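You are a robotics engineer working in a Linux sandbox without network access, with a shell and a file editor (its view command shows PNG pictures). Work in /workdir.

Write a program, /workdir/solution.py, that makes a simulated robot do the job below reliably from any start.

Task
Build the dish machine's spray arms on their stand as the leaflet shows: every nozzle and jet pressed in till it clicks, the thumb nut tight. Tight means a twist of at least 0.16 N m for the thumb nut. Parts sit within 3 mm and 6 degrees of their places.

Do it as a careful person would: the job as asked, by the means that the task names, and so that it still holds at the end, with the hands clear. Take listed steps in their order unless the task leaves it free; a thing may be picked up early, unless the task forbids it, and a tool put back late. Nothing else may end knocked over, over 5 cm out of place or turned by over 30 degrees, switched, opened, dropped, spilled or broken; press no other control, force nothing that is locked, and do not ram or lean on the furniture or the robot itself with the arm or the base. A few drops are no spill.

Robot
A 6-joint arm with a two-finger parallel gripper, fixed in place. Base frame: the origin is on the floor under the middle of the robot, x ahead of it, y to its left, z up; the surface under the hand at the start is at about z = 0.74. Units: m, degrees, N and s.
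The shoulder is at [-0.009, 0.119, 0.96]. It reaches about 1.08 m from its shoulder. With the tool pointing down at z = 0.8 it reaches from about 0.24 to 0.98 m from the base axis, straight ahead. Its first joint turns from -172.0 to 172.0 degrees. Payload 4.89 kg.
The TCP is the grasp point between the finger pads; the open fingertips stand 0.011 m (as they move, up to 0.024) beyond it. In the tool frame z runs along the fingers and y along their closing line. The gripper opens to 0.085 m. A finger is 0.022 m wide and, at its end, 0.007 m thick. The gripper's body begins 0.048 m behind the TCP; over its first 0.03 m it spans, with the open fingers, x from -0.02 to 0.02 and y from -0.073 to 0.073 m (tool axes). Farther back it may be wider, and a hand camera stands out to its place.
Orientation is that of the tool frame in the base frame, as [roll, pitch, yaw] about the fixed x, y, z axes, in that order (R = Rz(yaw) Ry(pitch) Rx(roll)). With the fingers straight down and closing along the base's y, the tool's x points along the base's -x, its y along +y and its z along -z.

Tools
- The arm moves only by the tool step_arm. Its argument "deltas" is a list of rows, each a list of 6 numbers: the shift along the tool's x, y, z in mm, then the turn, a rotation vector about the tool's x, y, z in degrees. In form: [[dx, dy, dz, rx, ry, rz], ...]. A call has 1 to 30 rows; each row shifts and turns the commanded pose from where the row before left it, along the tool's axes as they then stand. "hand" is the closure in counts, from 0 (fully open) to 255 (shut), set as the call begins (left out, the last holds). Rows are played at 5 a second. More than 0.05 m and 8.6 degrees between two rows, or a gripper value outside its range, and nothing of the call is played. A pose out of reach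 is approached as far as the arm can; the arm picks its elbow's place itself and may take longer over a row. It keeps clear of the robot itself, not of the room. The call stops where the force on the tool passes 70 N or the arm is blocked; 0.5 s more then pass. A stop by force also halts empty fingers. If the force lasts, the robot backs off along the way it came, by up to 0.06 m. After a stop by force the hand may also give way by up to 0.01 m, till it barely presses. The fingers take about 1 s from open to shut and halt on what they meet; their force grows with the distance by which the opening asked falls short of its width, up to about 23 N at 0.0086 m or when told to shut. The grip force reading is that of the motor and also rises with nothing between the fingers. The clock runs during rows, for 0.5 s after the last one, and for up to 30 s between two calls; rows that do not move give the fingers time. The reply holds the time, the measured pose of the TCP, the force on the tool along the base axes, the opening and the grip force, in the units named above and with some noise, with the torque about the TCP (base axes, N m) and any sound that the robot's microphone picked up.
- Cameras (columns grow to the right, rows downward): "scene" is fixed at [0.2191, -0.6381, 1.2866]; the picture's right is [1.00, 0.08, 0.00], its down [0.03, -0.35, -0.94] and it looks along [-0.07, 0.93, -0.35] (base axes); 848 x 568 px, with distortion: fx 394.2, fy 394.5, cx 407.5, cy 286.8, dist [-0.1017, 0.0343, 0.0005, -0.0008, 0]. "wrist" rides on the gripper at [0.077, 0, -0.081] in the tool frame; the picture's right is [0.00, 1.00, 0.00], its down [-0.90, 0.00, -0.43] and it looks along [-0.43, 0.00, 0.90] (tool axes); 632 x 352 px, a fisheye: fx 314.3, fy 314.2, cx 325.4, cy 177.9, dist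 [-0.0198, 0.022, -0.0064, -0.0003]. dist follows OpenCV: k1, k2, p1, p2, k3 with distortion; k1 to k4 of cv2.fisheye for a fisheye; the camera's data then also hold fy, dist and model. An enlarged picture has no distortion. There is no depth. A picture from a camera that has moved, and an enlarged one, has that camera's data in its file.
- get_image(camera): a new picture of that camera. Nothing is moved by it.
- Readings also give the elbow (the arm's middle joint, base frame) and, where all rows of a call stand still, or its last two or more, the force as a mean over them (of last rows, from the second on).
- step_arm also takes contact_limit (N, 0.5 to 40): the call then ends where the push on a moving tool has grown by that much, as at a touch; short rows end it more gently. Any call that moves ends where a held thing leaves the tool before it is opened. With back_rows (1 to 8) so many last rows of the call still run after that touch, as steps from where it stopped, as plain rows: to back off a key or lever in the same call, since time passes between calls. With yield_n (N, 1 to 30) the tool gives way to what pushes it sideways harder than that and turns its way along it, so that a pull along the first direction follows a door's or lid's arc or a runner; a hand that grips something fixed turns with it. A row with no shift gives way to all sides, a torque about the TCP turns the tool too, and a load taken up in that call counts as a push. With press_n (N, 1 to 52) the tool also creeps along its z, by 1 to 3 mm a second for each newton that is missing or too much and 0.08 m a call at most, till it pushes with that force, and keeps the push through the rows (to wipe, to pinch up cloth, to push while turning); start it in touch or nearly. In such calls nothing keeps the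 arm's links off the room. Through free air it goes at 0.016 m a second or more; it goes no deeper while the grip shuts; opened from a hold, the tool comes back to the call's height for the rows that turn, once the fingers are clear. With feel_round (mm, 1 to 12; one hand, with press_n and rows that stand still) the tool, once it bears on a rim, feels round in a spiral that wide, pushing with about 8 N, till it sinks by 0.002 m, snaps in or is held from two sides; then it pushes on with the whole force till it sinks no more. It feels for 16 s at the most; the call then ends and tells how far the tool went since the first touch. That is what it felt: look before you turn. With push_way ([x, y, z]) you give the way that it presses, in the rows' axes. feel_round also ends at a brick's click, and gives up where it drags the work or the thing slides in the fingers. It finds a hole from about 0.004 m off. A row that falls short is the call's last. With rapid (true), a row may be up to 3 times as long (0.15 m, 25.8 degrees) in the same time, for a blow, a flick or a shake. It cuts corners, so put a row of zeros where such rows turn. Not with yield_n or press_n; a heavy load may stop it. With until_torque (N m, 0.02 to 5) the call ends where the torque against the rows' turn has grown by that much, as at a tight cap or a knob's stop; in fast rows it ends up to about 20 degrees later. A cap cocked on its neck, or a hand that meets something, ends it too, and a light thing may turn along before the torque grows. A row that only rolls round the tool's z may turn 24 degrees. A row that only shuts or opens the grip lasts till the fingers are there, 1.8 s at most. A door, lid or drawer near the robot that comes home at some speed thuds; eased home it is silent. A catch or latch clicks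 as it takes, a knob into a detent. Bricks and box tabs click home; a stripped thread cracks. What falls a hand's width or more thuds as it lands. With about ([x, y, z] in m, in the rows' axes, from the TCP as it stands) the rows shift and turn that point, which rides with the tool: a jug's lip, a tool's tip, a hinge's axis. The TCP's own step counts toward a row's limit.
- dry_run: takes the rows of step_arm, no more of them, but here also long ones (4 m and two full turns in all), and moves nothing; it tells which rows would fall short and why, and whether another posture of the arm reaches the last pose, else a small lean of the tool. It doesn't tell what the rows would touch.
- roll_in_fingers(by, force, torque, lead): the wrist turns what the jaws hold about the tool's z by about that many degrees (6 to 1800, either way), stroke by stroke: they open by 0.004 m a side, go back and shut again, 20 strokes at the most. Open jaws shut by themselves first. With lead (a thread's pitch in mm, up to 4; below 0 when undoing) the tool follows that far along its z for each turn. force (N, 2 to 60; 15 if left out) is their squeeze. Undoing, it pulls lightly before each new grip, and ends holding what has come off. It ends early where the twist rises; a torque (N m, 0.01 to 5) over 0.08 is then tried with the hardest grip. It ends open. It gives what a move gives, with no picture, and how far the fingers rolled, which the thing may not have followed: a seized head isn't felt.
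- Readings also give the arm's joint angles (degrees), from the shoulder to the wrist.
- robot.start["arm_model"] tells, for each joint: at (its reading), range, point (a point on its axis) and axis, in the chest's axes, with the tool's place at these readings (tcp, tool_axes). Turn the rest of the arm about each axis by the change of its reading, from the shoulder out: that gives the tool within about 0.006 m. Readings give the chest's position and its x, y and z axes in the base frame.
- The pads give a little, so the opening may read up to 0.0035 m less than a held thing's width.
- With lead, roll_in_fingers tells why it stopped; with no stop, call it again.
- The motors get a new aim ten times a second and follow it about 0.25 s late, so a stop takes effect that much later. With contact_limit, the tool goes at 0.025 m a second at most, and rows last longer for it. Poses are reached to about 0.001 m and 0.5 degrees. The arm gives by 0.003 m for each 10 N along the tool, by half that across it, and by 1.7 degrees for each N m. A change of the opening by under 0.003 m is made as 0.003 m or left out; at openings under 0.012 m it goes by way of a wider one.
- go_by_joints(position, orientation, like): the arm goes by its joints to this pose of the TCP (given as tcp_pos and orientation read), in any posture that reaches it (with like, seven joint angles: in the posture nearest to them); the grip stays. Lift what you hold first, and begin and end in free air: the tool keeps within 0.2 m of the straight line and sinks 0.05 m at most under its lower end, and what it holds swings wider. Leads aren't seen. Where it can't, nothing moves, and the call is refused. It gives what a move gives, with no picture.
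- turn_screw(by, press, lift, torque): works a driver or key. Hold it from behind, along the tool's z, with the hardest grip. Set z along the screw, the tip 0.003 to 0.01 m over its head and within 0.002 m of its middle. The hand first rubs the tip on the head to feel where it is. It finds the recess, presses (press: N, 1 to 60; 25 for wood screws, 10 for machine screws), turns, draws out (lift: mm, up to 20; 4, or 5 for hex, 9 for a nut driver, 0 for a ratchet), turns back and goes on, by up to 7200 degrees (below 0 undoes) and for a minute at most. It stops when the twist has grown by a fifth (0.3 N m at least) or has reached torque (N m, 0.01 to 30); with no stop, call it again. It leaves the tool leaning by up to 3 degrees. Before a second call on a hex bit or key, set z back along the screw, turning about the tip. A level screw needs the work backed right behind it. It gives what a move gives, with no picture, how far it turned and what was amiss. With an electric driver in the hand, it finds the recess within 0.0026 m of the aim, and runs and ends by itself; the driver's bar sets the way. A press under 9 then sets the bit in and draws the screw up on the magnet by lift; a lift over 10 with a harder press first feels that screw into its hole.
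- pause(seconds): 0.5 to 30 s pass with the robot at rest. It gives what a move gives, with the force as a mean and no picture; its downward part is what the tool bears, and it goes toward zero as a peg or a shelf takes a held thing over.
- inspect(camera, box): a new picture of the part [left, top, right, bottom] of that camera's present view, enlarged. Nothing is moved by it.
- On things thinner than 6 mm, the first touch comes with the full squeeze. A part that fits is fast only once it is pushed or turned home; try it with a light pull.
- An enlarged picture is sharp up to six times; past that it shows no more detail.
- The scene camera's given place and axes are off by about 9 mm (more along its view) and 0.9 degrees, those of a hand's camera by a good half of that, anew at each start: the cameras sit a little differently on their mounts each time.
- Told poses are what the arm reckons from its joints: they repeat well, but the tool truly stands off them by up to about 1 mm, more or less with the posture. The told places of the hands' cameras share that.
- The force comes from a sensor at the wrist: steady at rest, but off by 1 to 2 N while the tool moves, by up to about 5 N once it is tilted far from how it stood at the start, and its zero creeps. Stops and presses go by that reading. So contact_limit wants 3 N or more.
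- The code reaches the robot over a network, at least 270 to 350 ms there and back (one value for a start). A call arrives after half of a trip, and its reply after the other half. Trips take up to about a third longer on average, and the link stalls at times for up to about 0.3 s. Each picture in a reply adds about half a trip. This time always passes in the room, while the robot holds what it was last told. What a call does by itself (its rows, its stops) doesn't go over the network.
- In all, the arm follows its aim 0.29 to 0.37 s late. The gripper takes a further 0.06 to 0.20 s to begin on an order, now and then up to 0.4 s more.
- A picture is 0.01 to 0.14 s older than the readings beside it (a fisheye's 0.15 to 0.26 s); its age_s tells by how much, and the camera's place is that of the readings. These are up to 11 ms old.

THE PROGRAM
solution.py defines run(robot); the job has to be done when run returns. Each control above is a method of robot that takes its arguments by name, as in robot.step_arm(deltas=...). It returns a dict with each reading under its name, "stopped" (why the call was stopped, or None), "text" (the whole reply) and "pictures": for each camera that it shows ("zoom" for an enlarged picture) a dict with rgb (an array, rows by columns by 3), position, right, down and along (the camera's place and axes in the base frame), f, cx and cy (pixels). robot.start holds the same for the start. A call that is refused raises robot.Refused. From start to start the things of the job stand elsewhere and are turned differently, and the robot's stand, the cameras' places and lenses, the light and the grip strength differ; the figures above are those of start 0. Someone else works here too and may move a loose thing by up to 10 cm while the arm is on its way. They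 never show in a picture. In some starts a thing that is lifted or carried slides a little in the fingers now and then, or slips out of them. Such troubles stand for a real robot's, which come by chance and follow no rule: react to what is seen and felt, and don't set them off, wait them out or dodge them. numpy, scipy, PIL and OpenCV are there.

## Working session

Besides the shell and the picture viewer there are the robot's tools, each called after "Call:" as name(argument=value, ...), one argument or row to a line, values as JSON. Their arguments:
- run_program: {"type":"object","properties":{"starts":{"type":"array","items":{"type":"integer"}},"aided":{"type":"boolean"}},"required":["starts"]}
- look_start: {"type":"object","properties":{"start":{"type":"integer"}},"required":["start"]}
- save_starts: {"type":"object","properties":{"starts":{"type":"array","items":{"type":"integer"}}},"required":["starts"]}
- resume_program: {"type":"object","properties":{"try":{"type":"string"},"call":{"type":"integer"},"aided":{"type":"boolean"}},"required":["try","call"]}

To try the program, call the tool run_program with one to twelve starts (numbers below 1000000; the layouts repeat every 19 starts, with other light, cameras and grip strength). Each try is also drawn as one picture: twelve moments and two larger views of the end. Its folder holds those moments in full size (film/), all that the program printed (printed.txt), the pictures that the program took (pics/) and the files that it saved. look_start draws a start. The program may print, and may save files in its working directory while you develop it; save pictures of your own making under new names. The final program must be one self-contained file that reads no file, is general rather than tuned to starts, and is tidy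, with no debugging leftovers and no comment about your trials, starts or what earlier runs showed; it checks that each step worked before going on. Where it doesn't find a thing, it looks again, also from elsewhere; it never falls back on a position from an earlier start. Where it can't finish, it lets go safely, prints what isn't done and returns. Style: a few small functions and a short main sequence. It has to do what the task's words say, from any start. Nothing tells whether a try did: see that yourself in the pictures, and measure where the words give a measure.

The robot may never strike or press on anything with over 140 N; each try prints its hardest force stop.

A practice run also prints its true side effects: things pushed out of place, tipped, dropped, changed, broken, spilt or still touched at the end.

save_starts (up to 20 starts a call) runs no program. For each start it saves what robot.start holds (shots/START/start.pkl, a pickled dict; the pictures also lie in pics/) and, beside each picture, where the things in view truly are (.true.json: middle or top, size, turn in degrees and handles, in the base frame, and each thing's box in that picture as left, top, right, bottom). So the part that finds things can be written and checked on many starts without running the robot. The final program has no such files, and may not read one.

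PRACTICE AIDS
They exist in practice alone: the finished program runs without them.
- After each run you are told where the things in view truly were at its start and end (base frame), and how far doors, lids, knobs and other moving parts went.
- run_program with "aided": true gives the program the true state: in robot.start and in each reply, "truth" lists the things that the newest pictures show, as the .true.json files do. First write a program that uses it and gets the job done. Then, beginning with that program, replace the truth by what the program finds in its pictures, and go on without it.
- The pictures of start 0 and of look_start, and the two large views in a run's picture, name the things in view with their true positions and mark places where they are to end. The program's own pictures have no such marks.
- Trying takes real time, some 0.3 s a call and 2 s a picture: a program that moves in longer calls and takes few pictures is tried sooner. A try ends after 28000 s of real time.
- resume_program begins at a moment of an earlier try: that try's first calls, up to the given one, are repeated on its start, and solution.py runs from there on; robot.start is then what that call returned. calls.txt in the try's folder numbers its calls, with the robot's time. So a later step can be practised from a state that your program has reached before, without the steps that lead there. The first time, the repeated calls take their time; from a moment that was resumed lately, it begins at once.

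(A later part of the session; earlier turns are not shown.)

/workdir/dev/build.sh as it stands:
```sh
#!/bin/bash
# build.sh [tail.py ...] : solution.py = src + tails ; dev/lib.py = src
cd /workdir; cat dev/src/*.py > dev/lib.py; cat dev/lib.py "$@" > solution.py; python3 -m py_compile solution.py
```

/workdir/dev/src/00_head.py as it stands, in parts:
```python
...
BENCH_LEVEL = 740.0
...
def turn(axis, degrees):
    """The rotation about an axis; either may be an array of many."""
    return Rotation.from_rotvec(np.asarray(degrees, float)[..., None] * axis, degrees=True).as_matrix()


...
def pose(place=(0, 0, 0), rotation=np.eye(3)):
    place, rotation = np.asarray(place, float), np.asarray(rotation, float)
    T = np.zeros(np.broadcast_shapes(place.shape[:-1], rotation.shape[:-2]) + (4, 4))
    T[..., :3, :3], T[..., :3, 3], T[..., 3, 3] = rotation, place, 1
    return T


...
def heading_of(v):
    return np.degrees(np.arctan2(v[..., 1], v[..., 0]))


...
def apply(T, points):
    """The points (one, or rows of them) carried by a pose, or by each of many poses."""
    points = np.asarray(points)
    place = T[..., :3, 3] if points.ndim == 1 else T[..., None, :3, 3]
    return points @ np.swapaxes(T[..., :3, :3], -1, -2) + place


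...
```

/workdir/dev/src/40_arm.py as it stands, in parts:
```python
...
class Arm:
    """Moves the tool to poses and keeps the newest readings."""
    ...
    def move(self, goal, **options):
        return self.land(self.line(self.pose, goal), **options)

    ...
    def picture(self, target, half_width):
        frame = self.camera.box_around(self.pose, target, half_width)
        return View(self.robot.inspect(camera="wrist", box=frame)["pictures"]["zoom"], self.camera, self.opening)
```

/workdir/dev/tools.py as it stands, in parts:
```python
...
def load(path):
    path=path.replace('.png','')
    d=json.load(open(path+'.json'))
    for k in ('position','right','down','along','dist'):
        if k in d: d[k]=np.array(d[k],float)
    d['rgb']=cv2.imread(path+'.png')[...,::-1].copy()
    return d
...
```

```bash
cd /workdir && cat dev/src/00_head.py dev/src/10_shapes.py
```

```text
"""Builds the dish machine's spray arms on their stand.

The hand camera maps the bench and is calibrated on the stand. Each part is measured by fitting
its known shape to the edges in a picture, gripped from a direction that is clear, measured again
in the hand, seated and checked. Lengths are in mm, angles in degrees and poses are 4 x 4 matrices.
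"""
from dataclasses import dataclass, field
from functools import lru_cache
from itertools import product

import cv2
import numpy as np
from scipy.spatial.transform import Rotation

X, Y, Z = np.eye(3)
BENCH_LEVEL = 740.0


class Trouble(Exception):
    """A step did not work out."""


# ---------------------------------------------------------------- geometry

def unit(v):
    return v / np.maximum(np.linalg.norm(v, axis=-1, keepdims=True), 1e-9)


def dot(a, b):
    return np.sum(a * b, axis=-1)


def turn(axis, degrees):
    """The rotation about an axis; either may be an array of many."""
    return Rotation.from_rotvec(np.asarray(degrees, float)[..., None] * axis, degrees=True).as_matrix()


def angle_between(a, b):
    return np.degrees(np.arccos(np.clip(dot(unit(a), unit(b)), -1, 1)))


def swing(a, b):
    """The shortest rotation that takes direction a to direction b."""
    axis = np.cross(a, b)
    if np.linalg.norm(axis) < 1e-6:
        axis = np.cross(a, X if abs(a[0]) < 0.9 else Y)
    return turn(unit(axis), angle_between(a, b))


def pose(place=(0, 0, 0), rotation=np.eye(3)):
    place, rotation = np.asarray(place, float), np.asarray(rotation, float)
    T = np.zeros(np.broadcast_shapes(place.shape[:-1], rotation.shape[:-2]) + (4, 4))
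    T[..., :3, :3], T[..., :3, 3], T[..., 3, 3] = rotation, place, 1
    return T


def flat_pose(place, heading):
    return pose(place, turn(Z, heading))


def heading_of(v):
    return np.degrees(np.arctan2(v[..., 1], v[..., 0]))


def shifted(T, by):
    return pose(T[..., :3, 3] + by, T[..., :3, :3])


def apply(T, points):
    """The points (one, or rows of them) carried by a pose, or by each of many poses."""
    points = np.asarray(points)
    place = T[..., :3, 3] if points.ndim == 1 else T[..., None, :3, 3]
    return points @ np.swapaxes(T[..., :3, :3], -1, -2) + place


def inverse(T):
    return np.linalg.inv(T)


def grid(*values):
    """One column for each list of values, with a row for every combination."""
    return [column.ravel() for column in np.meshgrid(*values, indexing="ij")]


def disc(radius):
    size = 2 * int(round(radius)) + 1
    return cv2.getStructuringElement(cv2.MORPH_ELLIPSE, (size, size))


def fill(image, corners, value):
    """Paints the convex hull of the corners."""
    corners = np.round(np.clip(corners, -2e4, 2e4) * 16).astype(np.int32)
    cv2.fillConvexPoly(image, cv2.convexHull(corners), value, cv2.LINE_8, 4)


# ---------------------------------------------------------------- the kit and the gripper

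def box(xs, ys, zs):
    return np.array(list(product(xs, ys, zs)), float)


def ring(radius, z, x=0.0, y=0.0, count=40):
    angles = np.linspace(0, 2 * np.pi, count, endpoint=False)
    return np.stack([x + radius * np.cos(angles), y + radius * np.sin(angles), np.full(count, z)], 1)


def turned(*profile, x=0.0, y=0.0):
    """A convex body of revolution through the given (radius, height) pairs."""
    return np.vstack([ring(radius, z, x, y) for radius, z in profile])


def rounded(half_x, half_y, radius, z):
    corner = ring(radius, z, count=24) @ turn(Z, 7.5).T
    return corner + np.sign(corner) * [half_x - radius, half_y - radius, 0]


@dataclass(eq=False)
class Kind:
    """What all things of one sort share. The origin is under the middle and z is up."""
    name: str
    solids: list                                # convex pieces, each given by its corners
    marks: list = field(default_factory=list)   # closed lines that show as edges
    tint: str = None                            # the picture layer in which the outline shows
    width: float = 0.0                          # across the faces to grip
    band: tuple = (0.0, 0.0)                    # the heights between which those faces run
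    faces: int = 0                              # how many ways it can be gripped; 0 if round
    count: int = 1
    seat: float = 0.0                           # the height of its origin on the finished stand
    holes: tuple = ()                           # where an arm takes its plugs

    @property
    def height(self):
        return max(solid[:, 2].max() for solid in self.solids)

    @property
    def middle(self):
        return Z * np.mean(self.band)


def plug_kind(name, tint, count, seat, stem, head, tip):
    """A nozzle or jet from the (radius, top) of its stem, its head and its tip."""
    solids = [turned((stem[0] - 1.2, 0), (stem[0], 1.2), stem), turned((head[0], stem[1]), head, tip)]
    return Kind(name, solids, [], tint, 2 * head[0], (stem[1], head[1]), 0, count, seat)


def ring_kind(name, tint, radius, height, seat):
    body = turned((radius - 0.6, 0), (radius, 0.6), (radius, height - 0.6), (radius - 0.6, height))
    return Kind(name, [body], [ring(8.4, height)], tint, 2 * radius, (0, height), seat=seat)


def arm_kind(name, size, holes, hole_radius, seat):
    length, width, height = size
    top, holes = rounded(length / 2, width / 2, 5, height), holes + tuple(-x for x in holes)
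    marks = [top, ring(8.6, height)] + [ring(hole_radius, height, x) for x in holes]
    return Kind(name, [np.vstack([top, top * [1, 1, 0]])], marks, None, width, (0, height), 2, 1, seat, holes)


def nut_kind():
    top = ring(1, 18, count=64)
    top[:, :2] *= 16.55 - 0.45 * np.cos(np.radians(8 * heading_of(top)))[:, None]
    return Kind("thumb nut", [np.vstack([top, top * [1, 1, 0]])], [top, ring(5.4, 18)], None, 32.2, (0, 18), 8,
                seat=111)


def stand_kind():
    solids = [box((-172, 172), (-22, 22), (0, 6)), box((-16, 16), (-130, 130), (0, 6)),
              turned((40, 0), (40, 7), (39, 8)), turned((18, 8), (18, 20))]
    for s in (1, -1):
        solids += [box((s * 152, s * 166), (-19, 19), (6, 30)), box((-13, 13), (s * 110, s * 124), (6, 86))]
        for t in (1, -1):
            solids += [box((s * 152, s * 166), (t * 19, t * 25), (6, 42)),
                       box((t * 13, t * 19), (s * 110, s * 124), (6, 99))]
    screws = [ring(4, 6.3, x, y) for x, y in ((110, 0), (-110, 0), (0, 75.5), (0, -75.5))]
    return Kind("stand", solids, [ring(18, 20)] + screws, "dark")


def board_kind():
    top = rounded(142, 81, 12, 8)
    sockets = [(x, y, 10.2) for x in (67, 117) for y in (-49, 0, 49)]
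    sockets += [(17, y, 8.7) for y in (-49, 0, 49)] + [(-37, -50, 8.7)]
    pegs = [(-38, -2, 6.5), (-42, 45, 6.5), (-106, -37, 4.5), (-107, 42, 6.5)]
    solids = [np.vstack([top, top * [1, 1, 0]])]
    solids += [turned((r, 8), (r, 17), x=x, y=y) for x, y, r in sockets]
    solids += [turned((r, 8), (r, 12), x=x, y=y) for x, y, r in pegs]
    return Kind("nozzle board", solids, [ring(r - 3.5, 17, x, y) for x, y, r in sockets], "white")


def leaflet_kind():
    """The origin is in the middle of its foot, and it leans back along x."""
    strips = [box((x, x + 10), (-210, 210), (0,)) for x in range(0, 150, 10)]
    return Kind("leaflet", [np.vstack([s, s + np.outer(s[:, 0] * 1.73 + 3, Z)]) for s in strips])


STAND, BOARD, LEAFLET, NUT = stand_kind(), board_kind(), leaflet_kind(), nut_kind()
SPINDLE = Kind("spindle", [turned((8, 20), (8, 107)), turned((5, 107), (5, 126))])
BEARING = ring_kind("thrust bearing", "orange", 17, 10, seat=20)
WASH_ARM = arm_kind("wash arm", (340, 36, 22), (50, 96, 142), 6.4, seat=30)
NOZZLE = plug_kind("wash nozzle", "blue", 6, 42, stem=(5.9, 10), head=(10, 22), tip=(5.2, 27))
SLEEVE = ring_kind("spacer sleeve", "dark", 13, 34, seat=52)
RINSE_ARM = arm_kind("rinse arm", (256, 24, 16), (55, 97), 4.9, seat=86)
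JET = plug_kind("rinse jet", "red", 4, 93, stem=(4.3, 9), head=(8, 20), tip=(4.2, 25))
WASHER = ring_kind("top washer", "green", 15, 9, seat=102)
ORDER = (BEARING, WASH_ARM, NOZZLE, SLEEVE, RINSE_ARM, JET, WASHER, NUT)
ARMS = (WASH_ARM, RINSE_ARM)
PLUGS = {NOZZLE: WASH_ARM, JET: RINSE_ARM}


@dataclass(eq=False)
class Thing:
    kind: Kind
    pose: np.ndarray
    seated: bool = False

    @property
    def axis(self):
        return self.pose[:3, 2]

    @property
    def middle(self):
        return apply(self.pose, self.kind.middle)

    @property
    def solids(self):
        return [apply(self.pose, solid) for solid in self.kind.solids]


FULL_OPENING = 85.0
PAD_HALF = 11.0


def fingertip(opening):
    """How far the fingertips stand beyond the TCP; the linkage swings them out as it shuts."""
    return np.sqrt(57.5 ** 2 - (opening / 2 - 5.5) ** 2) - 33


def finger_boxes(opening, shut):
    """The space that the fingers sweep from one opening to a smaller one."""
    inner, outer, tip = shut / 2, opening / 2, fingertip(shut)
    return [b for s in (1, -1) for b in (
        box((-PAD_HALF, PAD_HALF), (s * inner, s * (outer + 7)), (tip - 38, tip)),
        box((-8, 8), (s * (outer + 7), s * (outer + 13)), (tip - 38, tip - 8)))]


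def body_boxes(opening):
    half, tip = opening / 2, fingertip(opening)
    knuckles = [box((-19.5, 19.5), (s * half, s * (half + 33)), (-48, tip - 40)) for s in (1, -1)]
    return knuckles + [box((-20, 20), (-73, 73), (-100, -48)), box((-36, 36), (-36, 36), (-190, -100)),
                       box((40, 98), (-13, 13), (-115, -84)), box((-57, -35), (-21, 21), (-118, -78))]


def skin(solids, spacing):
    """Points over the faces of the solids' bounding boxes."""
    points = []
    for solid in solids:
        low, high = solid.min(0), solid.max(0)
        cloud = np.stack(grid(*[np.linspace(a, b, int(np.ceil((b - a) / spacing)) + 1)
                                for a, b in zip(low, high)]), 1)
        points.append(cloud[((cloud == low) | (cloud == high)).any(1)])
    return np.vstack(points).astype(np.float32)
```

```bash
cd /workdir && cat dev/src/20_vision.py dev/src/40_arm.py
```

```text
# ---------------------------------------------------------------- pictures and shape fitting

class Camera:
    """The hand camera: where it is said to sit on the tool, and the error of that."""

    def __init__(self, start, tool):
        self.lens = start["pictures"]["wrist"]
        self.on_tool = inverse(tool) @ self.told_pose(self.lens)
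        self.error = np.eye(4)

    @staticmethod
    def told_pose(picture):
        axes = np.stack([picture["right"], picture["down"], picture["along"]], 1)
        return pose(np.array(picture["position"]) * 1000, Rotation.from_matrix(axes).as_matrix())

    def box_around(self, tool, target, half_width):
        """The part of the fisheye picture that shows the target and that much on each side."""
        ray = apply(inverse(tool @ self.on_tool), target)
        rows, columns = self.lens["rgb"].shape[:2]
        u, v = unit(ray[:2]) * np.radians(angle_between(ray, Z)) * self.lens["f"] + [self.lens["cx"], self.lens["cy"]]
        half = min(np.arctan2(half_width, np.linalg.norm(ray)) * self.lens["f"], columns / 2 - 1)
        u, v = np.clip(u, half, columns - half), np.clip(v, 12, rows - 12)
        return [int(u - half), int(v - 12), int(u + half), int(v + 12)]


class View:
    """An enlarged, and so undistorted, picture from the hand camera."""

    def __init__(self, picture, camera, opening):
        self.camera, self.told, self.opening = camera, camera.told_pose(picture), opening
        self.rgb, self.f = picture["rgb"], picture["f"]
        self.centre = np.array([picture["cx"], picture["cy"]])
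        self.tool = self.told @ inverse(camera.on_tool)
        self.size = np.array(self.rgb.shape[1::-1])

    @property
    def pose(self):
        return self.told @ self.camera.error

    def project(self, points):
        local = apply(inverse(self.pose), points)
        return self.centre + self.f * local[..., :2] / np.maximum(local[..., 2:], 5)

    def on_level(self, pixels, z):
        """Where the rays through these pixels meet the height z."""
        flat = (np.asarray(pixels, float) - self.centre) / self.f
        rays = np.concatenate([flat, np.ones_like(flat[..., :1])], -1) @ self.pose[:3, :3].T
        return self.pose[:3, 3] + rays * (z - self.pose[2, 3]) / np.minimum(rays[..., 2:], -1e-3)

    def scale(self, point):
        """Pixels for each mm at that point."""
        return self.f / max(apply(inverse(self.pose), point)[2], 5)

    def mask(self, solids, grow=0.0):
        image = np.zeros(self.rgb.shape[:2], np.uint8)
        for solid in solids:
            fill(image, self.project(solid), 1)
        return (cv2.dilate(image, disc(grow)) if grow >= 1 else image) > 0

    def hand_mask(self):
        """Where the gripper hides the bench."""
        half, tip = self.opening / 2, fingertip(self.opening)
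        links = [np.vstack([box((-20, 20), (s * half, s * (half + 35)), (tip - 36,)),
                            box((-20, 20), (s * 6, s * 73), (-55,))]) for s in (1, -1)]
        solids = finger_boxes(self.opening, self.opening) + links + [box((-20, 20), (-73, 73), (-55, -46))]
        return self.mask([apply(self.tool, solid) for solid in solids], min(self.f * 0.02, 25))

    def shows(self, pixels, hidden=None, border=2):
        inside = ((pixels > border) & (pixels < self.size - 1 - border)).all(-1)
        if hidden is None:
            return inside
        u, v = np.moveaxis(np.clip(pixels, 0, self.size - 1).astype(int), -1, 0)
        return inside & ~hidden[v, u]

    def layer(self, tint):
        return tint_layer(self, tint)


@lru_cache(maxsize=16)
def tint_layer(view, tint):
    """The picture as a layer that is high on things of one tint; "log" keeps all three colours."""
    rgb = cv2.GaussianBlur(view.rgb.astype(np.float32), (0, 0), 0.9)
    red, green, blue = cv2.split(rgb)
    if tint == "log":
        return np.log(rgb + 12)
    return {"blue": lambda: (blue - red) / 100, "red": lambda: (red - green) / 80,
            "green": lambda: (green - red) / 70, "orange": lambda: (1.6 * red - green - blue) / 100,
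            "dark": lambda: -np.sqrt(red + green) / 5, "white": lambda: blue / 100}[tint]()


def trace(view, T, corners, spacing):
    """Points along a closed line of a thing's corners, with their pixels and the normals there."""
    loop = np.vstack([corners, corners[:1]])
    pixels = view.project(apply(T, loop))
    steps = np.diff(pixels, axis=0)
    run = np.r_[0, np.cumsum(np.linalg.norm(steps, axis=1) + 1e-6)]
    at = np.linspace(0, run[-1], max(int(run[-1] / spacing), 12), endpoint=False)
    points = np.stack([np.interp(at, run, column) for column in loop.T], 1)
    normals = unit(steps[np.searchsorted(run, at, "right") - 1] @ [[0, -1], [1, 0]])
    return points, view.project(apply(T, points)), normals


def outline(view, kind, T, spacing):
    """Points on the silhouette of a thing, with their pixels and outward normals."""
    hulls, parts = [], []
    for solid in kind.solids:
        pixels = view.project(apply(T, solid))
        order = cv2.convexHull(pixels.astype(np.float32), returnPoints=False)[:, 0]
        normals = unit((np.roll(pixels[order], -1, 0) - pixels[order]) @ [[0, -1], [1, 0]])
        hulls.append((normals, dot(normals, pixels[order])))
        parts.append(trace(view, T, solid[order], spacing))
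    points, pixels, normals = (np.vstack(column) for column in zip(*parts))
    outside = np.all([((pixels + 0.4 * normals) @ n.T - c).max(1) > 0 for n, c in hulls], 0)
    return points[outside], pixels[outside], normals[outside]


def edge_offsets(layer, pixels, normals, span):
    """How far along each normal the nearest strong edge lies, and how strong it is."""
    step = max(1.0, span / 10)
    ticks = np.arange(-np.ceil(span / step) - 2, np.ceil(span / step) + 3) * step
    line = pixels[:, None] + ticks[:, None] * normals[:, None]
    sides = [line + side * (normals @ [[0, 1], [-1, 0]])[:, None] for side in (-2, 0, 2)]
    values = np.mean([cv2.remap(layer, side.astype(np.float32), None, cv2.INTER_LINEAR,
                                borderMode=cv2.BORDER_REPLICATE) for side in sides], 0)
    fall = values[:, :-2] - values[:, 2:]
    strength = np.linalg.norm(fall, axis=2) if fall.ndim == 3 else fall
    before, here, after = strength[:, :-2], strength[:, 1:-1], strength[:, 2:]
    peaks = here * (here >= before) * (here >= after) * np.exp(-0.7 * (ticks[2:-2] / span) ** 2)
    best = np.arange(len(pixels)), peaks.argmax(1)
    bend = np.maximum(2 * here[best] - before[best] - after[best], 1e-6)
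    return ticks[2:-2][best[1]] + step * np.clip((after[best] - before[best]) / bend / 2, -1, 1), peaks[best]


def match_edges(view, kind, T, reach, hidden):
    """Pairs points of the shape with edges within reach: points, edge pixels, normals and weights."""
    scale = view.scale(T[:3, 3])
    span, spacing = max(reach * scale, 2.5), max(scale * 0.8, 4.0)
    lines = [(outline(view, kind, T, spacing), kind.tint)] if kind.tint else []
    if kind.marks and dot(T[:3, 2], unit(view.pose[:3, 3] - T[:3, 3])) > 0.3:
        traced = [trace(view, T, mark, spacing / 2) for mark in kind.marks]
        lines.append(([np.vstack(column) for column in zip(*traced)], "log"))
    found = [np.zeros((0, 8))]
    for (points, pixels, normals), tint in lines:
        seen = view.shows(pixels, hidden)
        if seen.any():
            offsets, strength = edge_offsets(view.layer(tint), pixels[seen], normals[seen], span)
            edges = pixels[seen] + offsets[:, None] * normals[seen]
            found.append(np.c_[points[seen], edges, normals[seen], np.clip(strength / 0.1 - 0.3, 0, 1)])
    found = np.vstack(found)
    return found[:, :3], found[:, 3:5], found[:, 5:7], found[:, 7]


def misfit(view, T, centre, match):
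    """The points' distances from their edges in pixels, and how moving the thing or camera changes them."""
    points, edges, normals, _ = match
    world, axes = apply(T, points), view.pose[:3, :3]
    local = apply(inverse(view.pose), world)
    slope = np.c_[normals, -dot(normals, local[:, :2]) / local[:, 2]] * view.f / local[:, 2:]
    pull = slope @ axes.T
    jacobian = np.c_[pull, np.cross(world - centre, pull), -slope, -np.cross(local, slope)]
    return dot(view.project(world) - edges, normals), jacobian


def fit(views, kind, T, doubt, reaches, hidden=None, calibrate=False):
    """Fits a shape to pictures, from the pose T on. Returns the pose and the share of its edges found.

    doubt is how far T may be off: sideways, in height, in tilt and in heading.
    """
    hidden = hidden or [None] * len(views)
    side, height, tilt, heading = doubt
    mount = [6, 6, 6, 0.015, 0.015, 0.015] if calibrate else [1e-6] * 6
    prior = np.diag(np.r_[side, side, height, np.radians([tilt, tilt, heading]), mount] ** -2.0)
    moved, camera = np.zeros(12), views[0].camera
    for reach in reaches:
        matches = [match_edges(view, kind, T, reach, mask) for view, mask in zip(views, hidden)]
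        for narrowing in (0.5, 0.25, 0.15):
            centre, normal, gradient = apply(T, kind.middle), prior.copy(), prior @ moved
            for view, match in zip(views, matches):
                error, jacobian = misfit(view, T, centre, match)
                width = max(reach * view.scale(centre) * narrowing, 0.6)
                weight = match[3] / (width ** 2 + error ** 2) * min(1.0, 60 / max(len(error), 1))
                normal += jacobian.T * weight @ jacobian
                gradient += jacobian.T @ (weight * error)
            step = -np.linalg.solve(normal, gradient)
            moved += step
            T = pose(centre + step[:3], Rotation.from_rotvec(step[3:6]).as_matrix()) @ shifted(T, -centre)
            if calibrate:
                camera.error = camera.error @ pose(step[6:9], Rotation.from_rotvec(step[9:]).as_matrix())
    hits = [match[3] * (np.abs(misfit(view, T, centre, match)[0]) < max(0.4 * view.scale(centre), 1.2))
            for view, match in zip(views, matches)]
    hits = np.concatenate(hits)
    return T, (hits.mean() if len(hits) > 15 else 0.0)


# ---------------------------------------------------------------- the arm

class Kinematics:
    """Joint angles for tool poses, in the elbow-up posture that the arm starts in."""

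    def __init__(self, start):
        model = start["arm_model"]
        points, axes, tcp = np.array(model["point"]) * 1000, np.array(model["axis"]), np.array(model["tcp"]) * 1000
        self.base = points[0] + np.array(start["chest position"]) * 1000
        self.offset = (points[5] - points[0]) @ axes[1]
        self.upper = np.linalg.norm(np.cross(points[3] - points[1], axes[1]))
        self.fore = np.linalg.norm(np.cross(points[4] - points[3], axes[1]))
        self.wrist, self.hand = (points[5] - tcp) @ axes[5], (tcp - points[5]) @ axes[6]
        self.ranges = np.delete(np.array(model["range"], float), 2, 0)
        self.ranges[2, 0] = 14

    def solve(self, T):
        """The joint angles (NaN out of reach) and points along the wrist and the forearm."""
        z = T[..., :3, 2]
        head = T[..., :3, 3] - self.hand * z - self.base
        with np.errstate(invalid="ignore"):
            yaw = np.radians(heading_of(head)) - np.arcsin(self.offset / np.linalg.norm(head[..., :2], axis=-1))
            ahead = np.stack([np.cos(yaw), np.sin(yaw), 0 * yaw], -1)
            left = np.cross(Z, ahead)
            link = unit(np.cross(z, left))
            knuckle = head - self.wrist * link
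            out, up = dot(knuckle, ahead), knuckle[..., 2]
            elbow = np.arccos((out ** 2 + up ** 2 - self.upper ** 2 - self.fore ** 2) / (2 * self.upper * self.fore))
        shoulder = np.arctan2(out, up) - np.arctan2(self.fore * np.sin(elbow), self.upper + self.fore * np.cos(elbow))
        pitch = shoulder + elbow + np.arctan2(link[..., 2], dot(link, ahead))
        roll = np.arctan2(dot(np.cross(T[..., :3, 0], link), z), -dot(link, T[..., :3, 0]))
        joints = np.degrees(np.stack([yaw, shoulder, elbow, pitch, np.arccos(dot(z, left)), roll], -1))
        bend = self.upper * (np.sin(shoulder)[..., None] * ahead + np.cos(shoulder)[..., None] * Z)
        inner = knuckle - self.offset * left
        links = [head + 60 * z, head, knuckle, knuckle - 65 * left, inner, 0.75 * inner + 0.25 * bend,
                 0.5 * (inner + bend)]
        return joints, np.stack(links, -2) + self.base

    def slack(self, joints):
        """The degrees left to the nearest end of a joint's range; negative out of reach."""
        room = np.minimum(joints - self.ranges[:, 0], self.ranges[:, 1] - joints).min(-1)
        return np.nan_to_num(room, nan=-1.0)

    @staticmethod
    def rotation(joints):
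        yaw, shoulder, elbow, pitch, side, roll = np.moveaxis(joints, -1, 0)
        return (turn(Z, yaw) @ turn(Y, shoulder + elbow - pitch) @ turn(X, 90 - side)
                @ np.diag([-1.0, 1, -1]) @ turn(Z, roll))


class Arm:
    """Moves the tool to poses and keeps the newest readings."""

    def __init__(self, robot):
        self.robot, self.reading, self.heard = robot, robot.start, ""
        self.kinematics = Kinematics(robot.start)
        self.camera = Camera(robot.start, self.pose)

    @property
    def pose(self):
        rotation = Rotation.from_euler("xyz", self.reading["orientation"], degrees=True).as_matrix()
        return pose(np.array(self.reading["tcp_pos"]) * 1000, rotation)

    @property
    def joints(self):
        return np.delete(self.reading["joint angles"], 2)

    @property
    def opening(self):
        return float(np.clip(self.reading["gripper_width"] * 1000, 0, FULL_OPENING))

    def call(self, control, **arguments):
        """Runs one control of the robot; returns why it stopped early, if it did."""
        self.reading = getattr(self.robot, control)(**arguments)
        self.heard += self.reading["text"]
        return self.reading["stopped"]

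    def follow(self, poses, opening=None, **options):
        """Plays one row for each pose."""
        poses = np.array([self.pose, *poses])
        steps = inverse(poses[:-1]) @ poses[1:]
        rows = np.c_[steps[:, :3, 3], Rotation.from_matrix(steps[:, :3, :3]).as_rotvec(degrees=True)].tolist()
        if opening is not None:
            options["hand"] = int(round(255 * (1 - opening / FULL_OPENING)))
        for first in range(0, len(rows), 30):
            stopped = self.call("step_arm", deltas=rows[first:first + 30], **options)
            if stopped:
                return stopped
        return None

    def line(self, start, goal, stride=40.0):
        """Poses from start to goal: the TCP goes straight and the joints turn the tool evenly."""
        first, last = self.kinematics.solve(np.array([start, goal]))[0]
        if np.isnan([first, last]).any():
            raise Trouble("a pose is out of reach")
        way = goal[:3, 3] - start[:3, 3]
        rotations = self.kinematics.rotation(np.linspace(first, last, 13))
        fastest = Rotation.from_matrix(np.swapaxes(rotations[:-1], 1, 2) @ rotations[1:]).magnitude().max()
        count = int(max(np.linalg.norm(way) / stride, np.degrees(fastest) * 12 / 8)) + 1
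        share = np.arange(1, count + 1)[:, None] / count
        return list(pose(start[:3, 3] + share * way, self.kinematics.rotation(first + share * (last - first))))

    def land(self, poses, **options):
        """Follows the poses and ends with a short row, as only that is tracked to a fraction of a mm."""
        goal = poses[-1]
        back = (poses[-2] if len(poses) > 1 else self.pose)[:3, 3] - goal[:3, 3]
        near = shifted(goal, 3 * (unit(back) if np.linalg.norm(back) > 6 else Z))
        return self.follow([*poses[:-1], near, goal, goal], **options)

    def move(self, goal, **options):
        return self.land(self.line(self.pose, goal), **options)

    def feel(self, way, limit, stride=4.0):
        """Goes slowly along a vector; True if it met something that pushed back by limit newtons."""
        count = int(np.linalg.norm(way) / stride) + 1
        return bool(self.follow([shifted(self.pose, way * (i + 1) / count) for i in range(count)],
                                contact_limit=limit))

    def set_opening(self, opening):
        rows = 2 + int(abs(opening - self.opening) / 17)
        self.follow([self.pose] * rows, opening)

    def picture(self, target, half_width):
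        frame = self.camera.box_around(self.pose, target, half_width)
        return View(self.robot.inspect(camera="wrist", box=frame)["pictures"]["zoom"], self.camera, self.opening)
```

```bash
cd /workdir && cat dev/base.py dev/tools.py dev/mont.py; ls shots/0 pics start0/pics runs/*; cat shots/6/*.true.json 2>/dev/null | head -c 3000
```

```text
import numpy as np, cv2, pickle, math
from scipy.spatial.transform import Rotation as Rot

def pose_of(r):
    return np.array(r["tcp_pos"], float), Rot.from_euler("xyz", r["orientation"], degrees=True).as_matrix()

def down(yaw, tilt=0.0):
    """tool pointing down; yaw 0 = start orientation; tilt about tool y"""
    return Rot.from_euler("z", yaw, degrees=True).as_matrix() @ np.diag([-1., 1, -1]) @ Rot.from_euler("y", tilt, degrees=True).as_matrix()

def rows_to(p0, R0, p1, R1, step=0.045, turn=8.0):
    rv = Rot.from_matrix(R0.T @ R1).as_rotvec()
    n = max(1, int(np.ceil(max(np.linalg.norm(p1 - p0) / step, np.degrees(np.linalg.norm(rv)) / turn))))
    rows = []
    for i in range(n):
        Ri = R0 @ Rot.from_rotvec(rv * i / n).as_matrix()
        rows.append(list(Ri.T @ (p1 - p0) / n * 1000) + list(np.degrees(rv / n)))
    return [[float(x) for x in r] for r in rows]

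class A:
    def __init__(s, robot):
        s.r = robot; s.last = robot.start; s.n = 0
    def pose(s): return pose_of(s.last)
    def go(s, p, R=None, **k):
        p0, R0 = s.pose()
        if R is None: R = R0
        rows = rows_to(p0, R0, np.array(p, float), R, k.pop('step', 0.045))
        while rows:
            s.last = s.r.step_arm(deltas=rows[:30], **k); rows = rows[30:]
        return s.last
    def save(s, name, r):
        pickle.dump(r, open(name + '.pkl', 'wb'))

CAM = np.array([0.077, 0, -0.081])
def project(pic, P):
    P = np.atleast_2d(P) - pic["position"]
    x, y, z = P @ pic["right"], P @ pic["down"], P @ pic["along"]
    if pic.get("model") == "fisheye":
        r = np.hypot(x, y); th = np.arctan2(r, z); k = pic["dist"]
        td = th * (1 + k[0]*th**2 + k[1]*th**4 + k[2]*th**6 + k[3]*th**8)
        s = td / np.maximum(r, 1e-9)
        return np.stack([pic["f"]*x*s + pic["cx"], pic["fy"]*y*s + pic["cy"]], -1)
    x, y = x/z, y/z
    if "dist" in pic:
        k1,k2,p1,p2,k3 = pic["dist"]; r2 = x*x+y*y; g = 1+k1*r2+k2*r2**2+k3*r2**3
        x, y = x*g+2*p1*x*y+p2*(r2+2*x*x), y*g+p1*(r2+2*y*y)+2*p2*x*y
    return np.stack([pic["f"]*x + pic["cx"], pic.get("fy",pic["f"])*y + pic["cy"]], -1)

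def view_pose(target, dist, yaw, tilt):
    """tool pose so the wrist camera looks at the target from dist; tilt=25.5 looks straight down"""
    R = down(yaw, tilt)
    al = R @ np.array([-0.43, 0, 0.9028])
    return np.array(target) - al*dist - R @ CAM, R

def zoom_on(a, P, half):
    w = a.r.start["pictures"]["wrist"]; p0, R0 = pose_of(a.r.start); p, R = a.pose()
    T = R @ R0.T
    pic = dict(w, position=p + T @ (w["position"] - p0), right=T @ w["right"], down=T @ w["down"], along=T @ w["along"])
    u, v = project(pic, P)[0]
    d = np.linalg.norm(np.array(P) - pic["position"]); h = half/d*w["f"]
    box = [int(max(0,u-h)), int(max(0,v-h)), int(min(632,u+h)), int(min(352,v+h))]
    return a.r.inspect(camera="wrist", box=box)["pictures"]["zoom"]
import json, cv2, numpy as np, sys, pickle, glob
sys.path.insert(0,'/workdir/dev')
from base import project, pose_of, Rot
from mont import mont
def load(path):
    path=path.replace('.png','')
    d=json.load(open(path+'.json'))
    for k in ('position','right','down','along','dist'):
        if k in d: d[k]=np.array(d[k],float)
    d['rgb']=cv2.imread(path+'.png')[...,::-1].copy()
    return d
def boxedges(lo,hi):
    C=np.array([[x,y,z] for x in (lo[0],hi[0]) for y in (lo[1],hi[1]) for z in (lo[2],hi[2])],float)
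    return [C[[i,j]] for i in range(8) for j in range(i+1,8) if bin(i^j).count('1')==1]
def circle(c,r,n=48):
    t=np.linspace(0,2*np.pi,n); return np.array(c)+np.stack([r*np.cos(t),r*np.sin(t),0*t],1)
def draw(im,pic,lines,col=(0,255,0),sh=(0,0),s=1):
    for L in lines:
        uv=(project(pic,L)+sh+0.5)*s-0.5
        cv2.polylines(im,[np.round(uv*16).astype(np.int32)],False,col,1,cv2.LINE_AA,4)
def ray(pic,u,v):
    d=pic['right']*(u-pic['cx'])/pic['f']+pic['down']*(v-pic['cy'])/pic['f']+pic['along']; return d/np.linalg.norm(d)
def tri(obs):
    A=np.zeros((3,3));b=np.zeros(3)
    for pic,u,v in obs:
        d=ray(pic,u,v);M=np.eye(3)-np.outer(d,d);A+=M;b+=M@pic['position']
    return np.linalg.solve(A,b)
def onz(pic,u,v,z):
    d=ray(pic,u,v); return pic['position']+d*(z-pic['position'][2])/d[2]
import sys, cv2, numpy as np
def mont(files, out, cols=2, size=None, rot=False, label=True):
    ims=[]
    for f in files:
        im=cv2.imread(f) if isinstance(f,str) else f
        if rot: im=im[::-1,::-1].copy()
        if size: 
            s=size/max(im.shape[:2]); im=cv2.resize(im,None,fx=s,fy=s,interpolation=cv2.INTER_AREA if s<1 else cv2.INTER_CUBIC)
        if label and isinstance(f,str): cv2.putText(im,f.split('/')[-1][:-4],(5,15),0,0.5,(0,0,255),1)
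        ims.append(im)
    h=max(i.shape[0] for i in ims); w=max(i.shape[1] for i in ims)
    rows=(len(ims)+cols-1)//cols
    M=np.zeros((rows*h,cols*w,3),np.uint8)
    for k,i in enumerate(ims): M[k//cols*h:k//cols*h+i.shape[0],k%cols*w:k%cols*w+i.shape[1]]=i
    cv2.imwrite(out,M)
if __name__=='__main__':
    mont(sys.argv[4:],sys.argv[1],int(sys.argv[2]),int(sys.argv[3]) or None)
pics:

runs/002_start1:
pics

runs/003_start6:
calls.txt
film
film.png
pics
printed.txt
solution.py

runs/004_start6:
calls.txt
film
film.png
pics
printed.txt
solution.py

runs/005_start7:
calls.txt
film
film.png
pics
printed.txt
solution.py

runs/006_start7:
calls.txt
film
film.png
g0.pkl
g1.pkl
g10.pkl
g11.pkl
g12.pkl
g13.pkl
g2.pkl
g3.pkl
g4.pkl
g5.pkl
g6.pkl
g7.pkl
g8.pkl
g9.pkl
pics
printed.txt
solution.py

runs/007_start7:
calls.txt
film
film.png
pics
printed.txt
solution.py

runs/008_start7:
calls.txt
film
film.png
log.pkl
pics
printed.txt
solution.py

shots/0:
pics
start.pkl

start0/pics:
000_scene.json
000_scene.png
000_wrist.json
000_wrist.png
```

View /workdir/start0/pics/000_scene.png

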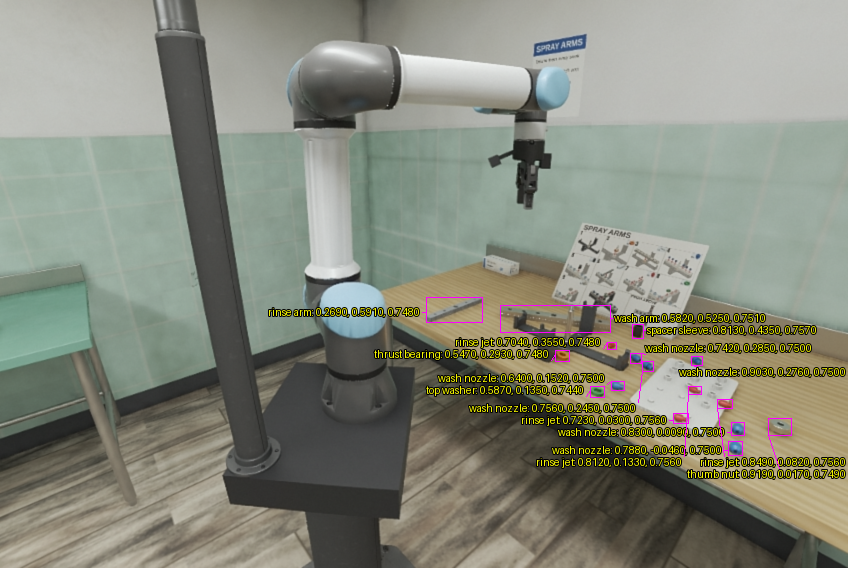

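View /workdir/start0/pics/000_wrist.png

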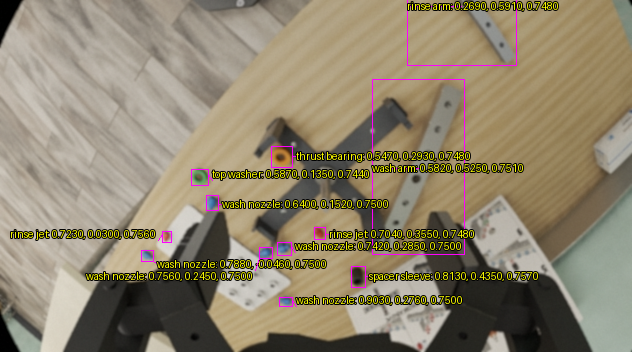

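```bash
cd /workdir && ls shots/0/pics; python3 -c "
import json
d=json.load(open('shots/0/pics/000_scene.true.json'))
print(json.dumps(d)[:1500])
import pickle
s=pickle.load(open('shots/0/start.pkl','rb'))
print(s.keys()); print(s['text'][:600]); print(s['arm_model'])
for i in range(19):
    s=pickle.load(open(f'shots/{i}/start.pkl','rb'))
    print(i,s['tcp_pos'],s['orientation'],s['joint angles'],s['chest position'])
"; ls v; cat runs/008_start7/printed.txt | head -40
```

```text
000_scene.json
000_scene.png
000_scene.true.json
000_wrist.json
000_wrist.png
000_wrist.true.json
{"time_s": 0.0, "things": [{"name": "wash arm", "centre": [0.582, 0.525, 0.751], "size": [0.34, 0.036, 0.022], "yaw": -16.0, "tilt": 0, "foot_top_z": [0.74, 0.762], "box": [500, 305, 610, 332]}, {"name": "rinse arm", "centre": [0.269, 0.591, 0.748], "size": [0.256, 0.024, 0.016], "yaw": -135.0, "tilt": 0, "foot_top_z": [0.74, 0.756], "box": [426, 297, 482, 322]}, {"name": "thrust bearing", "centre": [0.547, 0.293, 0.748], "size": [0.034, 0.034, 0.01], "yaw": 2.0, "tilt": 11, "foot_top_z": [0.739, 0.758], "box": [555, 350, 569, 361]}, {"name": "spacer sleeve", "centre": [0.813, 0.435, 0.757], "size": [0.026, 0.026, 0.034], "yaw": 3.0, "tilt": 0, "foot_top_z": [0.74, 0.774], "box": [632, 324, 643, 338]}, {"name": "top washer", "centre": [0.587, 0.135, 0.744], "size": [0.03, 0.03, 0.009], "yaw": -27.0, "tilt": 0, "foot_top_z": [0.74, 0.749], "box": [590, 386, 604, 397]}, {"name": "wash nozzle", "centre": [0.742, 0.285, 0.75], "size": [0.02, 0.02, 0.027], "yaw": 115.0, "tilt": 90, "foot_top_z": [0.74, 0.76], "box": [630, 353, 641, 363]}, {"name": "wash nozzle", "centre": [0.788, -0.046, 0.75], "size": [0.02, 0.02, 0.027], "yaw": 56.0, "tilt": 90, "foot_top_z": [0.74, 0.76], "box": [728, 441, 742, 455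]}, {"name": "wash nozzle", "centre": [0.83, 0.009, 0.75], "size": [0.02, 0.02, 0.027], "yaw": 51.0, "tilt": 90, "foot_top_z": [0.74, 0.76], "box": [731, 422, 744, 435]}, {"name": "wash nozzle", "centre": [0.903, 0.276, 0.75], "size": [0.02, 0.02, 0.027], "yaw": -95.0, "tilt": 90, "fo
dict_keys(['stopped', 'text', 'clock', 'tcp_pos', 'orientation', 'wrist_force', 'torque', 'gripper_width', 'gripper_force', 'joint angles', 'elbow', 'chest position', 'chest axes', 'pictures', 'arm_model'])
clock: 0.0
tcp_pos: [0.424, 0.3669, 1.1415]
orientation: [-180.0, 0.0, -180.0]
wrist_force: [0.0, 0.0, 0.0]
torque: [0.0, 0.0, 0.0]
gripper_width: 0.0851
gripper_force: 0.1
joint angles: [30.2, 0.9, 0.0, 89.3, 90.2, 90.0, 30.2]
elbow: [0.062, 0.01, 1.3849]
chest position: [-0.0002, 0.0001, 0.96]
chest axes: [[1.0, 0.0, 0.0], [0.0, 1.0, 0.0], [0.0, 0.0, 1.0]]
{'at': [30.2, 0.94, 0.0, 89.27, 90.23, 89.98, 30.18], 'range': [[-170.0, 170.0], [-95.0, 112.0], [0.0, 0.0], [2.0, 164.0], [-66.0, 273.0], [-170.0, 170.0], [-175.0, 175.0]], 'point': [[0.06, 0.0, 0.0], [-0.0094, 0.1193, 0.0], [-0.0094, 0.1193, 0.0], [0.0625, 0.0096, 0.4249], [0.4013, 0.2067, 0.4235], [0.3374, 0.3165, 0.4235], [0.4239, 0.3668, 0.3236]], 'axis': [[0.0, 0.0, 1.0], [-0.503, 0.8643, 0.0], [0.0, 0.0, 0.0], [-0.503, 0.8643, 0.0], [0.503, -0.8643, 0.0], [-0.8643, -0.503, -0.0004], [0.0002, 0.0005, -1.0]], 'slides': [False, False, False, False, False, False, False], 'tcp': [0.4239, 0.3669, 0.1815], 'tool_axes': [[-1.0, -0.0003, -0.0002], [-0.0003, 1.0, 0.0005], [0.0002, 0.0005, -1.0]]}
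0 [0.424, 0.3669, 1.1415] [-180.0, 0.0, -180.0] [30.2, 0.9, 0.0, 89.3, 90.2, 90.0, 30.2] [-0.0002, 0.0001, 0.96]
1 [0.4588, 0.3251, 1.0818] [180.0, 0.0, 180.0] [24.1, 1.3, 0.0, 97.7, 98.9, 90.0, 24.1] [-0.0001, 0.0, 0.9601]
2 [0.4598, 0.3551, 1.1513] [179.9, 0.0, 179.9] [27.1, 3.4, 0.0, 85.3, 88.7, 89.9, 27.1] [0.0001, -0.0002, 0.9601]
3 [0.5345, 0.1706, 1.0656] [179.9, 0.0, 179.9] [4.3, 0.3, 0.0, 101.1, 101.3, 89.9, 4.4] [0.0, -0.0003, 0.96]
4 [0.383, 0.2876, 1.0782] [-180.0, 0.0, 180.0] [23.6, -10.4, 0.0, 108.9, 98.5, 90.0, 23.6] [0.0001, 0.0001, 0.9599]
5 [0.5362, 0.1621, 1.0663] [179.8, -0.1, 180.0] [3.3, 0.1, 0.0, 101.2, 101.2, 89.8, 3.2] [0.0001, -0.0001, 0.96]
6 [0.5284, 0.1307, 1.0878] [-179.9, -0.1, -180.0] [-0.3, -2.7, 0.0, 100.7, 97.9, 90.1, -0.3] [-0.0, 0.0, 0.96]
7 [0.6183, 0.0266, 1.0585] [-180.0, 0.1, -180.0] [-11.2, 7.9, 0.0, 93.9, 101.9, 90.0, -11.2] [-0.0, 0.0001, 0.9599]
8 [0.5601, -0.0165, 1.1399] [180.0, -0.1, 180.0] [-17.4, -1.3, 0.0, 91.7, 90.3, 90.0, -17.5] [-0.0001, 0.0001, 0.96]
9 [0.5565, -0.0683, 1.0856] [-179.9, 0.0, 180.0] [-23.3, -0.7, 0.0, 99.1, 98.4, 90.1, -23.3] [-0.0001, -0.0001, 0.9599]
10 [0.5493, -0.1162, 1.0905] [179.9, 0.2, -180.0] [-28.9, -0.6, 0.0, 98.4, 97.9, 89.8, -28.9] [0.0002, 0.0002, 0.9601]
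11 [0.439, 0.1781, 1.1035] [180.0, 0.0, -179.9] [6.5, -12.8, 0.0, 107.0, 94.2, 90.0, 6.4] [-0.0001, 0.0, 0.9601]
12 [0.6029, 0.2015, 1.0493] [179.9, 0.1, -179.9] [7.0, 10.9, 0.0, 91.8, 102.8, 89.9, 6.9] [0.0001, 0.0, 0.9601]
13 [0.4087, -0.2448, 1.0631] [-180.0, 0.0, -180.0] [-53.4, -10.9, 0.0, 111.6, 100.6, 90.0, -53.4] [-0.0001, -0.0001, 0.9603]
14 [0.3821, 0.2187, 1.1399] [-180.0, 0.1, 180.0] [14.0, -17.3, 0.0, 105.0, 87.8, 90.0, 14.0] [-0.0, 0.0002, 0.9601]
15 [0.4348, -0.2123, 1.105] [-179.9, -0.1, 180.0] [-47.6, -11.0, 0.0, 105.4, 94.4, 90.2, -47.6] [0.0, 0.0, 0.9599]
16 [0.2658, 0.4776, 1.0742] [179.8, 0.0, 180.0] [51.7, 2.2, 0.0, 97.9, 100.2, 89.9, 51.7] [0.0001, 0.0, 0.9599]
17 [0.6151, 0.0588, 1.1514] [180.0, 0.0, 180.0] [-7.9, 6.7, 0.0, 81.6, 88.3, 90.0, -7.9] [-0.0, -0.0002, 0.9602]
18 [0.451, 0.1832, 1.0801] [180.0, 0.0, -179.9] [7.0, -10.5, 0.0, 108.7, 98.1, 90.0, 6.9] [0.0001, -0.0, 0.9601]
a.png
b.png
c.png
s0.png
s1.png
s2.png
s3.png
w0.png
w1.png
```

```bash
cd /workdir && mkdir -p dev/tails && cat > dev/tails/survey0.py <<'EOF'


def aimed(place, heading, lean):
    """The tool pose whose fingers lean from straight down toward a heading, with the camera behind them."""
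    return pose(place, turn(Z, heading) @ turn(Y, -np.asarray(lean, float)) @ np.diag([-1.0, 1, -1]))


def run(robot):
    arm = Arm(robot)
    T = arm.pose
    arm.picture(apply(T, [0, 0, 350.0]), 450)
    arm.picture(apply(T, [77, 0, 350.0]), 350)
    az0 = heading_of(T[:3, 3]) - 15
    for d in (-62.5, -37.5, -12.5, 12.5, 37.5, 62.5):
        az = az0 + d
        out = turn(Z, az) @ X
        goal = aimed(out * 560 + Z * (BENCH_LEVEL + 400), az, 15)
        s = arm.move(goal)
        print(d, s, np.round(arm.pose[:3, 3] - goal[:3, 3], 2), arm.joints)
        arm.picture(out * 580 + Z * BENCH_LEVEL, 260)
        arm.picture(out * 880 + Z * BENCH_LEVEL, 290)
EOF
dev/build.sh dev/tails/survey0.py
```

```text
(no output)
```

Call:
run_program(
  starts=[0],
)

```text
start 0: the program ran to its end; ended at 25 s after 20 calls; force stops 0; side effects: none; picture: runs/009_start0/film.png
truly, at the start (base frame, m): wash arm middle [0.582, 0.525, 0.751], turned -16.0 degrees; rinse arm middle [0.269, 0.591, 0.748], turned -135.0 degrees; thrust bearing middle [0.547, 0.293, 0.748], turned 2.0 degrees; spacer sleeve middle [0.813, 0.435, 0.757], turned 3.0 degrees; top washer middle [0.587, 0.135, 0.744], turned -27.0 degrees; wash nozzle middle [0.742, 0.285, 0.75], turned 115.0 degrees; wash nozzle middle [0.788, -0.046, 0.75], turned 56.0 degrees; wash nozzle middle [0.83, 0.009, 0.75], turned 51.0 degrees; wash nozzle middle [0.903, 0.276, 0.75], turned -95.0 degrees; wash nozzle middle [0.64, 0.152, 0.75], turned -23.0 degrees; wash nozzle middle [0.756, 0.245, 0.75], turned -70.0 degrees; rinse jet middle [0.723, 0.03, 0.756], turned 62.0 degrees; rinse jet middle [0.704, 0.355, 0.748], turned -150.0 degrees; rinse jet middle [0.849, 0.082, 0.756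], turned 56.0 degrees; rinse jet middle [0.812, 0.133, 0.756], turned -140.0 degrees; thumb nut middle [0.919, 0.017, 0.749], turned -94.0 degrees
truly, at the end (base frame, m): wash arm middle [0.582, 0.525, 0.751], turned -16.0 degrees; rinse arm middle [0.269, 0.591, 0.748], turned -135.0 degrees; thrust bearing middle [0.547, 0.293, 0.748], turned 2.0 degrees; spacer sleeve middle [0.813, 0.435, 0.757], turned 3.0 degrees; top washer middle [0.587, 0.135, 0.744], turned -27.0 degrees; wash nozzle middle [0.742, 0.285, 0.75], turned 115.0 degrees; wash nozzle middle [0.788, -0.046, 0.75], turned 56.0 degrees; wash nozzle middle [0.83, 0.009, 0.75], turned 51.0 degrees; wash nozzle middle [0.903, 0.276, 0.75], turned -95.0 degrees; wash nozzle middle [0.64, 0.152, 0.75], turned -23.0 degrees; wash nozzle middle [0.756, 0.245, 0.75], turned -70.0 degrees; rinse jet middle [0.723, 0.03, 0.756], turned 62.0 degrees; rinse jet middle [0.704, 0.355, 0.748], turned -150.0 degrees; rinse jet middle [0.849, 0.082, 0.756], turned 56.0 degrees; rinse jet middle [0.812, 0.133, 0.756], turned -140.0 degrees; thumb nut middle [0.919, 0.017, 0.749], turned -94.0 degrees
-62.5 None [ 0.19  0.02 -0.2 ] [-58.6  -7.8 102.4 108.5  84.2 -21.2]
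-37.5 None [-0.4   0.28 -1.9 ] [-30.9  -9.4 104.  108.6  85.3 -18.9]
-12.5 None [1.08 0.2  0.  ] [ -2.5  -9.2 103.7 109.   86.1 -15.1]
12.5 None [-0.25 -0.22 -0.3 ] [ 25.7  -7.6 102.5 109.6  86.6 -12.3]
37.5 None [-0.  -0.2  0. ] [ 53.6  -4.4  99.6 109.9  87.8  -9.5]
62.5 None [0.18 0.03 1.2 ] [ 79.4  -0.8  95.9 109.7  87.2  -8.7]
```

```bash
cd /workdir && ls runs/009_start0/pics | head -40 | tr '\n' ' '; python3 dev/mont.py v/a.png 4 480 $(ls runs/009_start0/pics/*zoom*.png | head -12)
```

```text
000_scene.json 000_scene.png 000_wrist.json 000_wrist.png 001_zoom.json 001_zoom.png 002_zoom.json 002_zoom.png 005_zoom.json 005_zoom.png 006_zoom.json 006_zoom.png 008_zoom.json 008_zoom.png 009_zoom.json 009_zoom.png 012_zoom.json 012_zoom.png 013_zoom.json 013_zoom.png 015_zoom.json 015_zoom.png 016_zoom.json 016_zoom.png 019_zoom.json 019_zoom.png 020_zoom.json 020_zoom.png 022_zoom.json 022_zoom.png 023_zoom.json 023_zoom.png 
```

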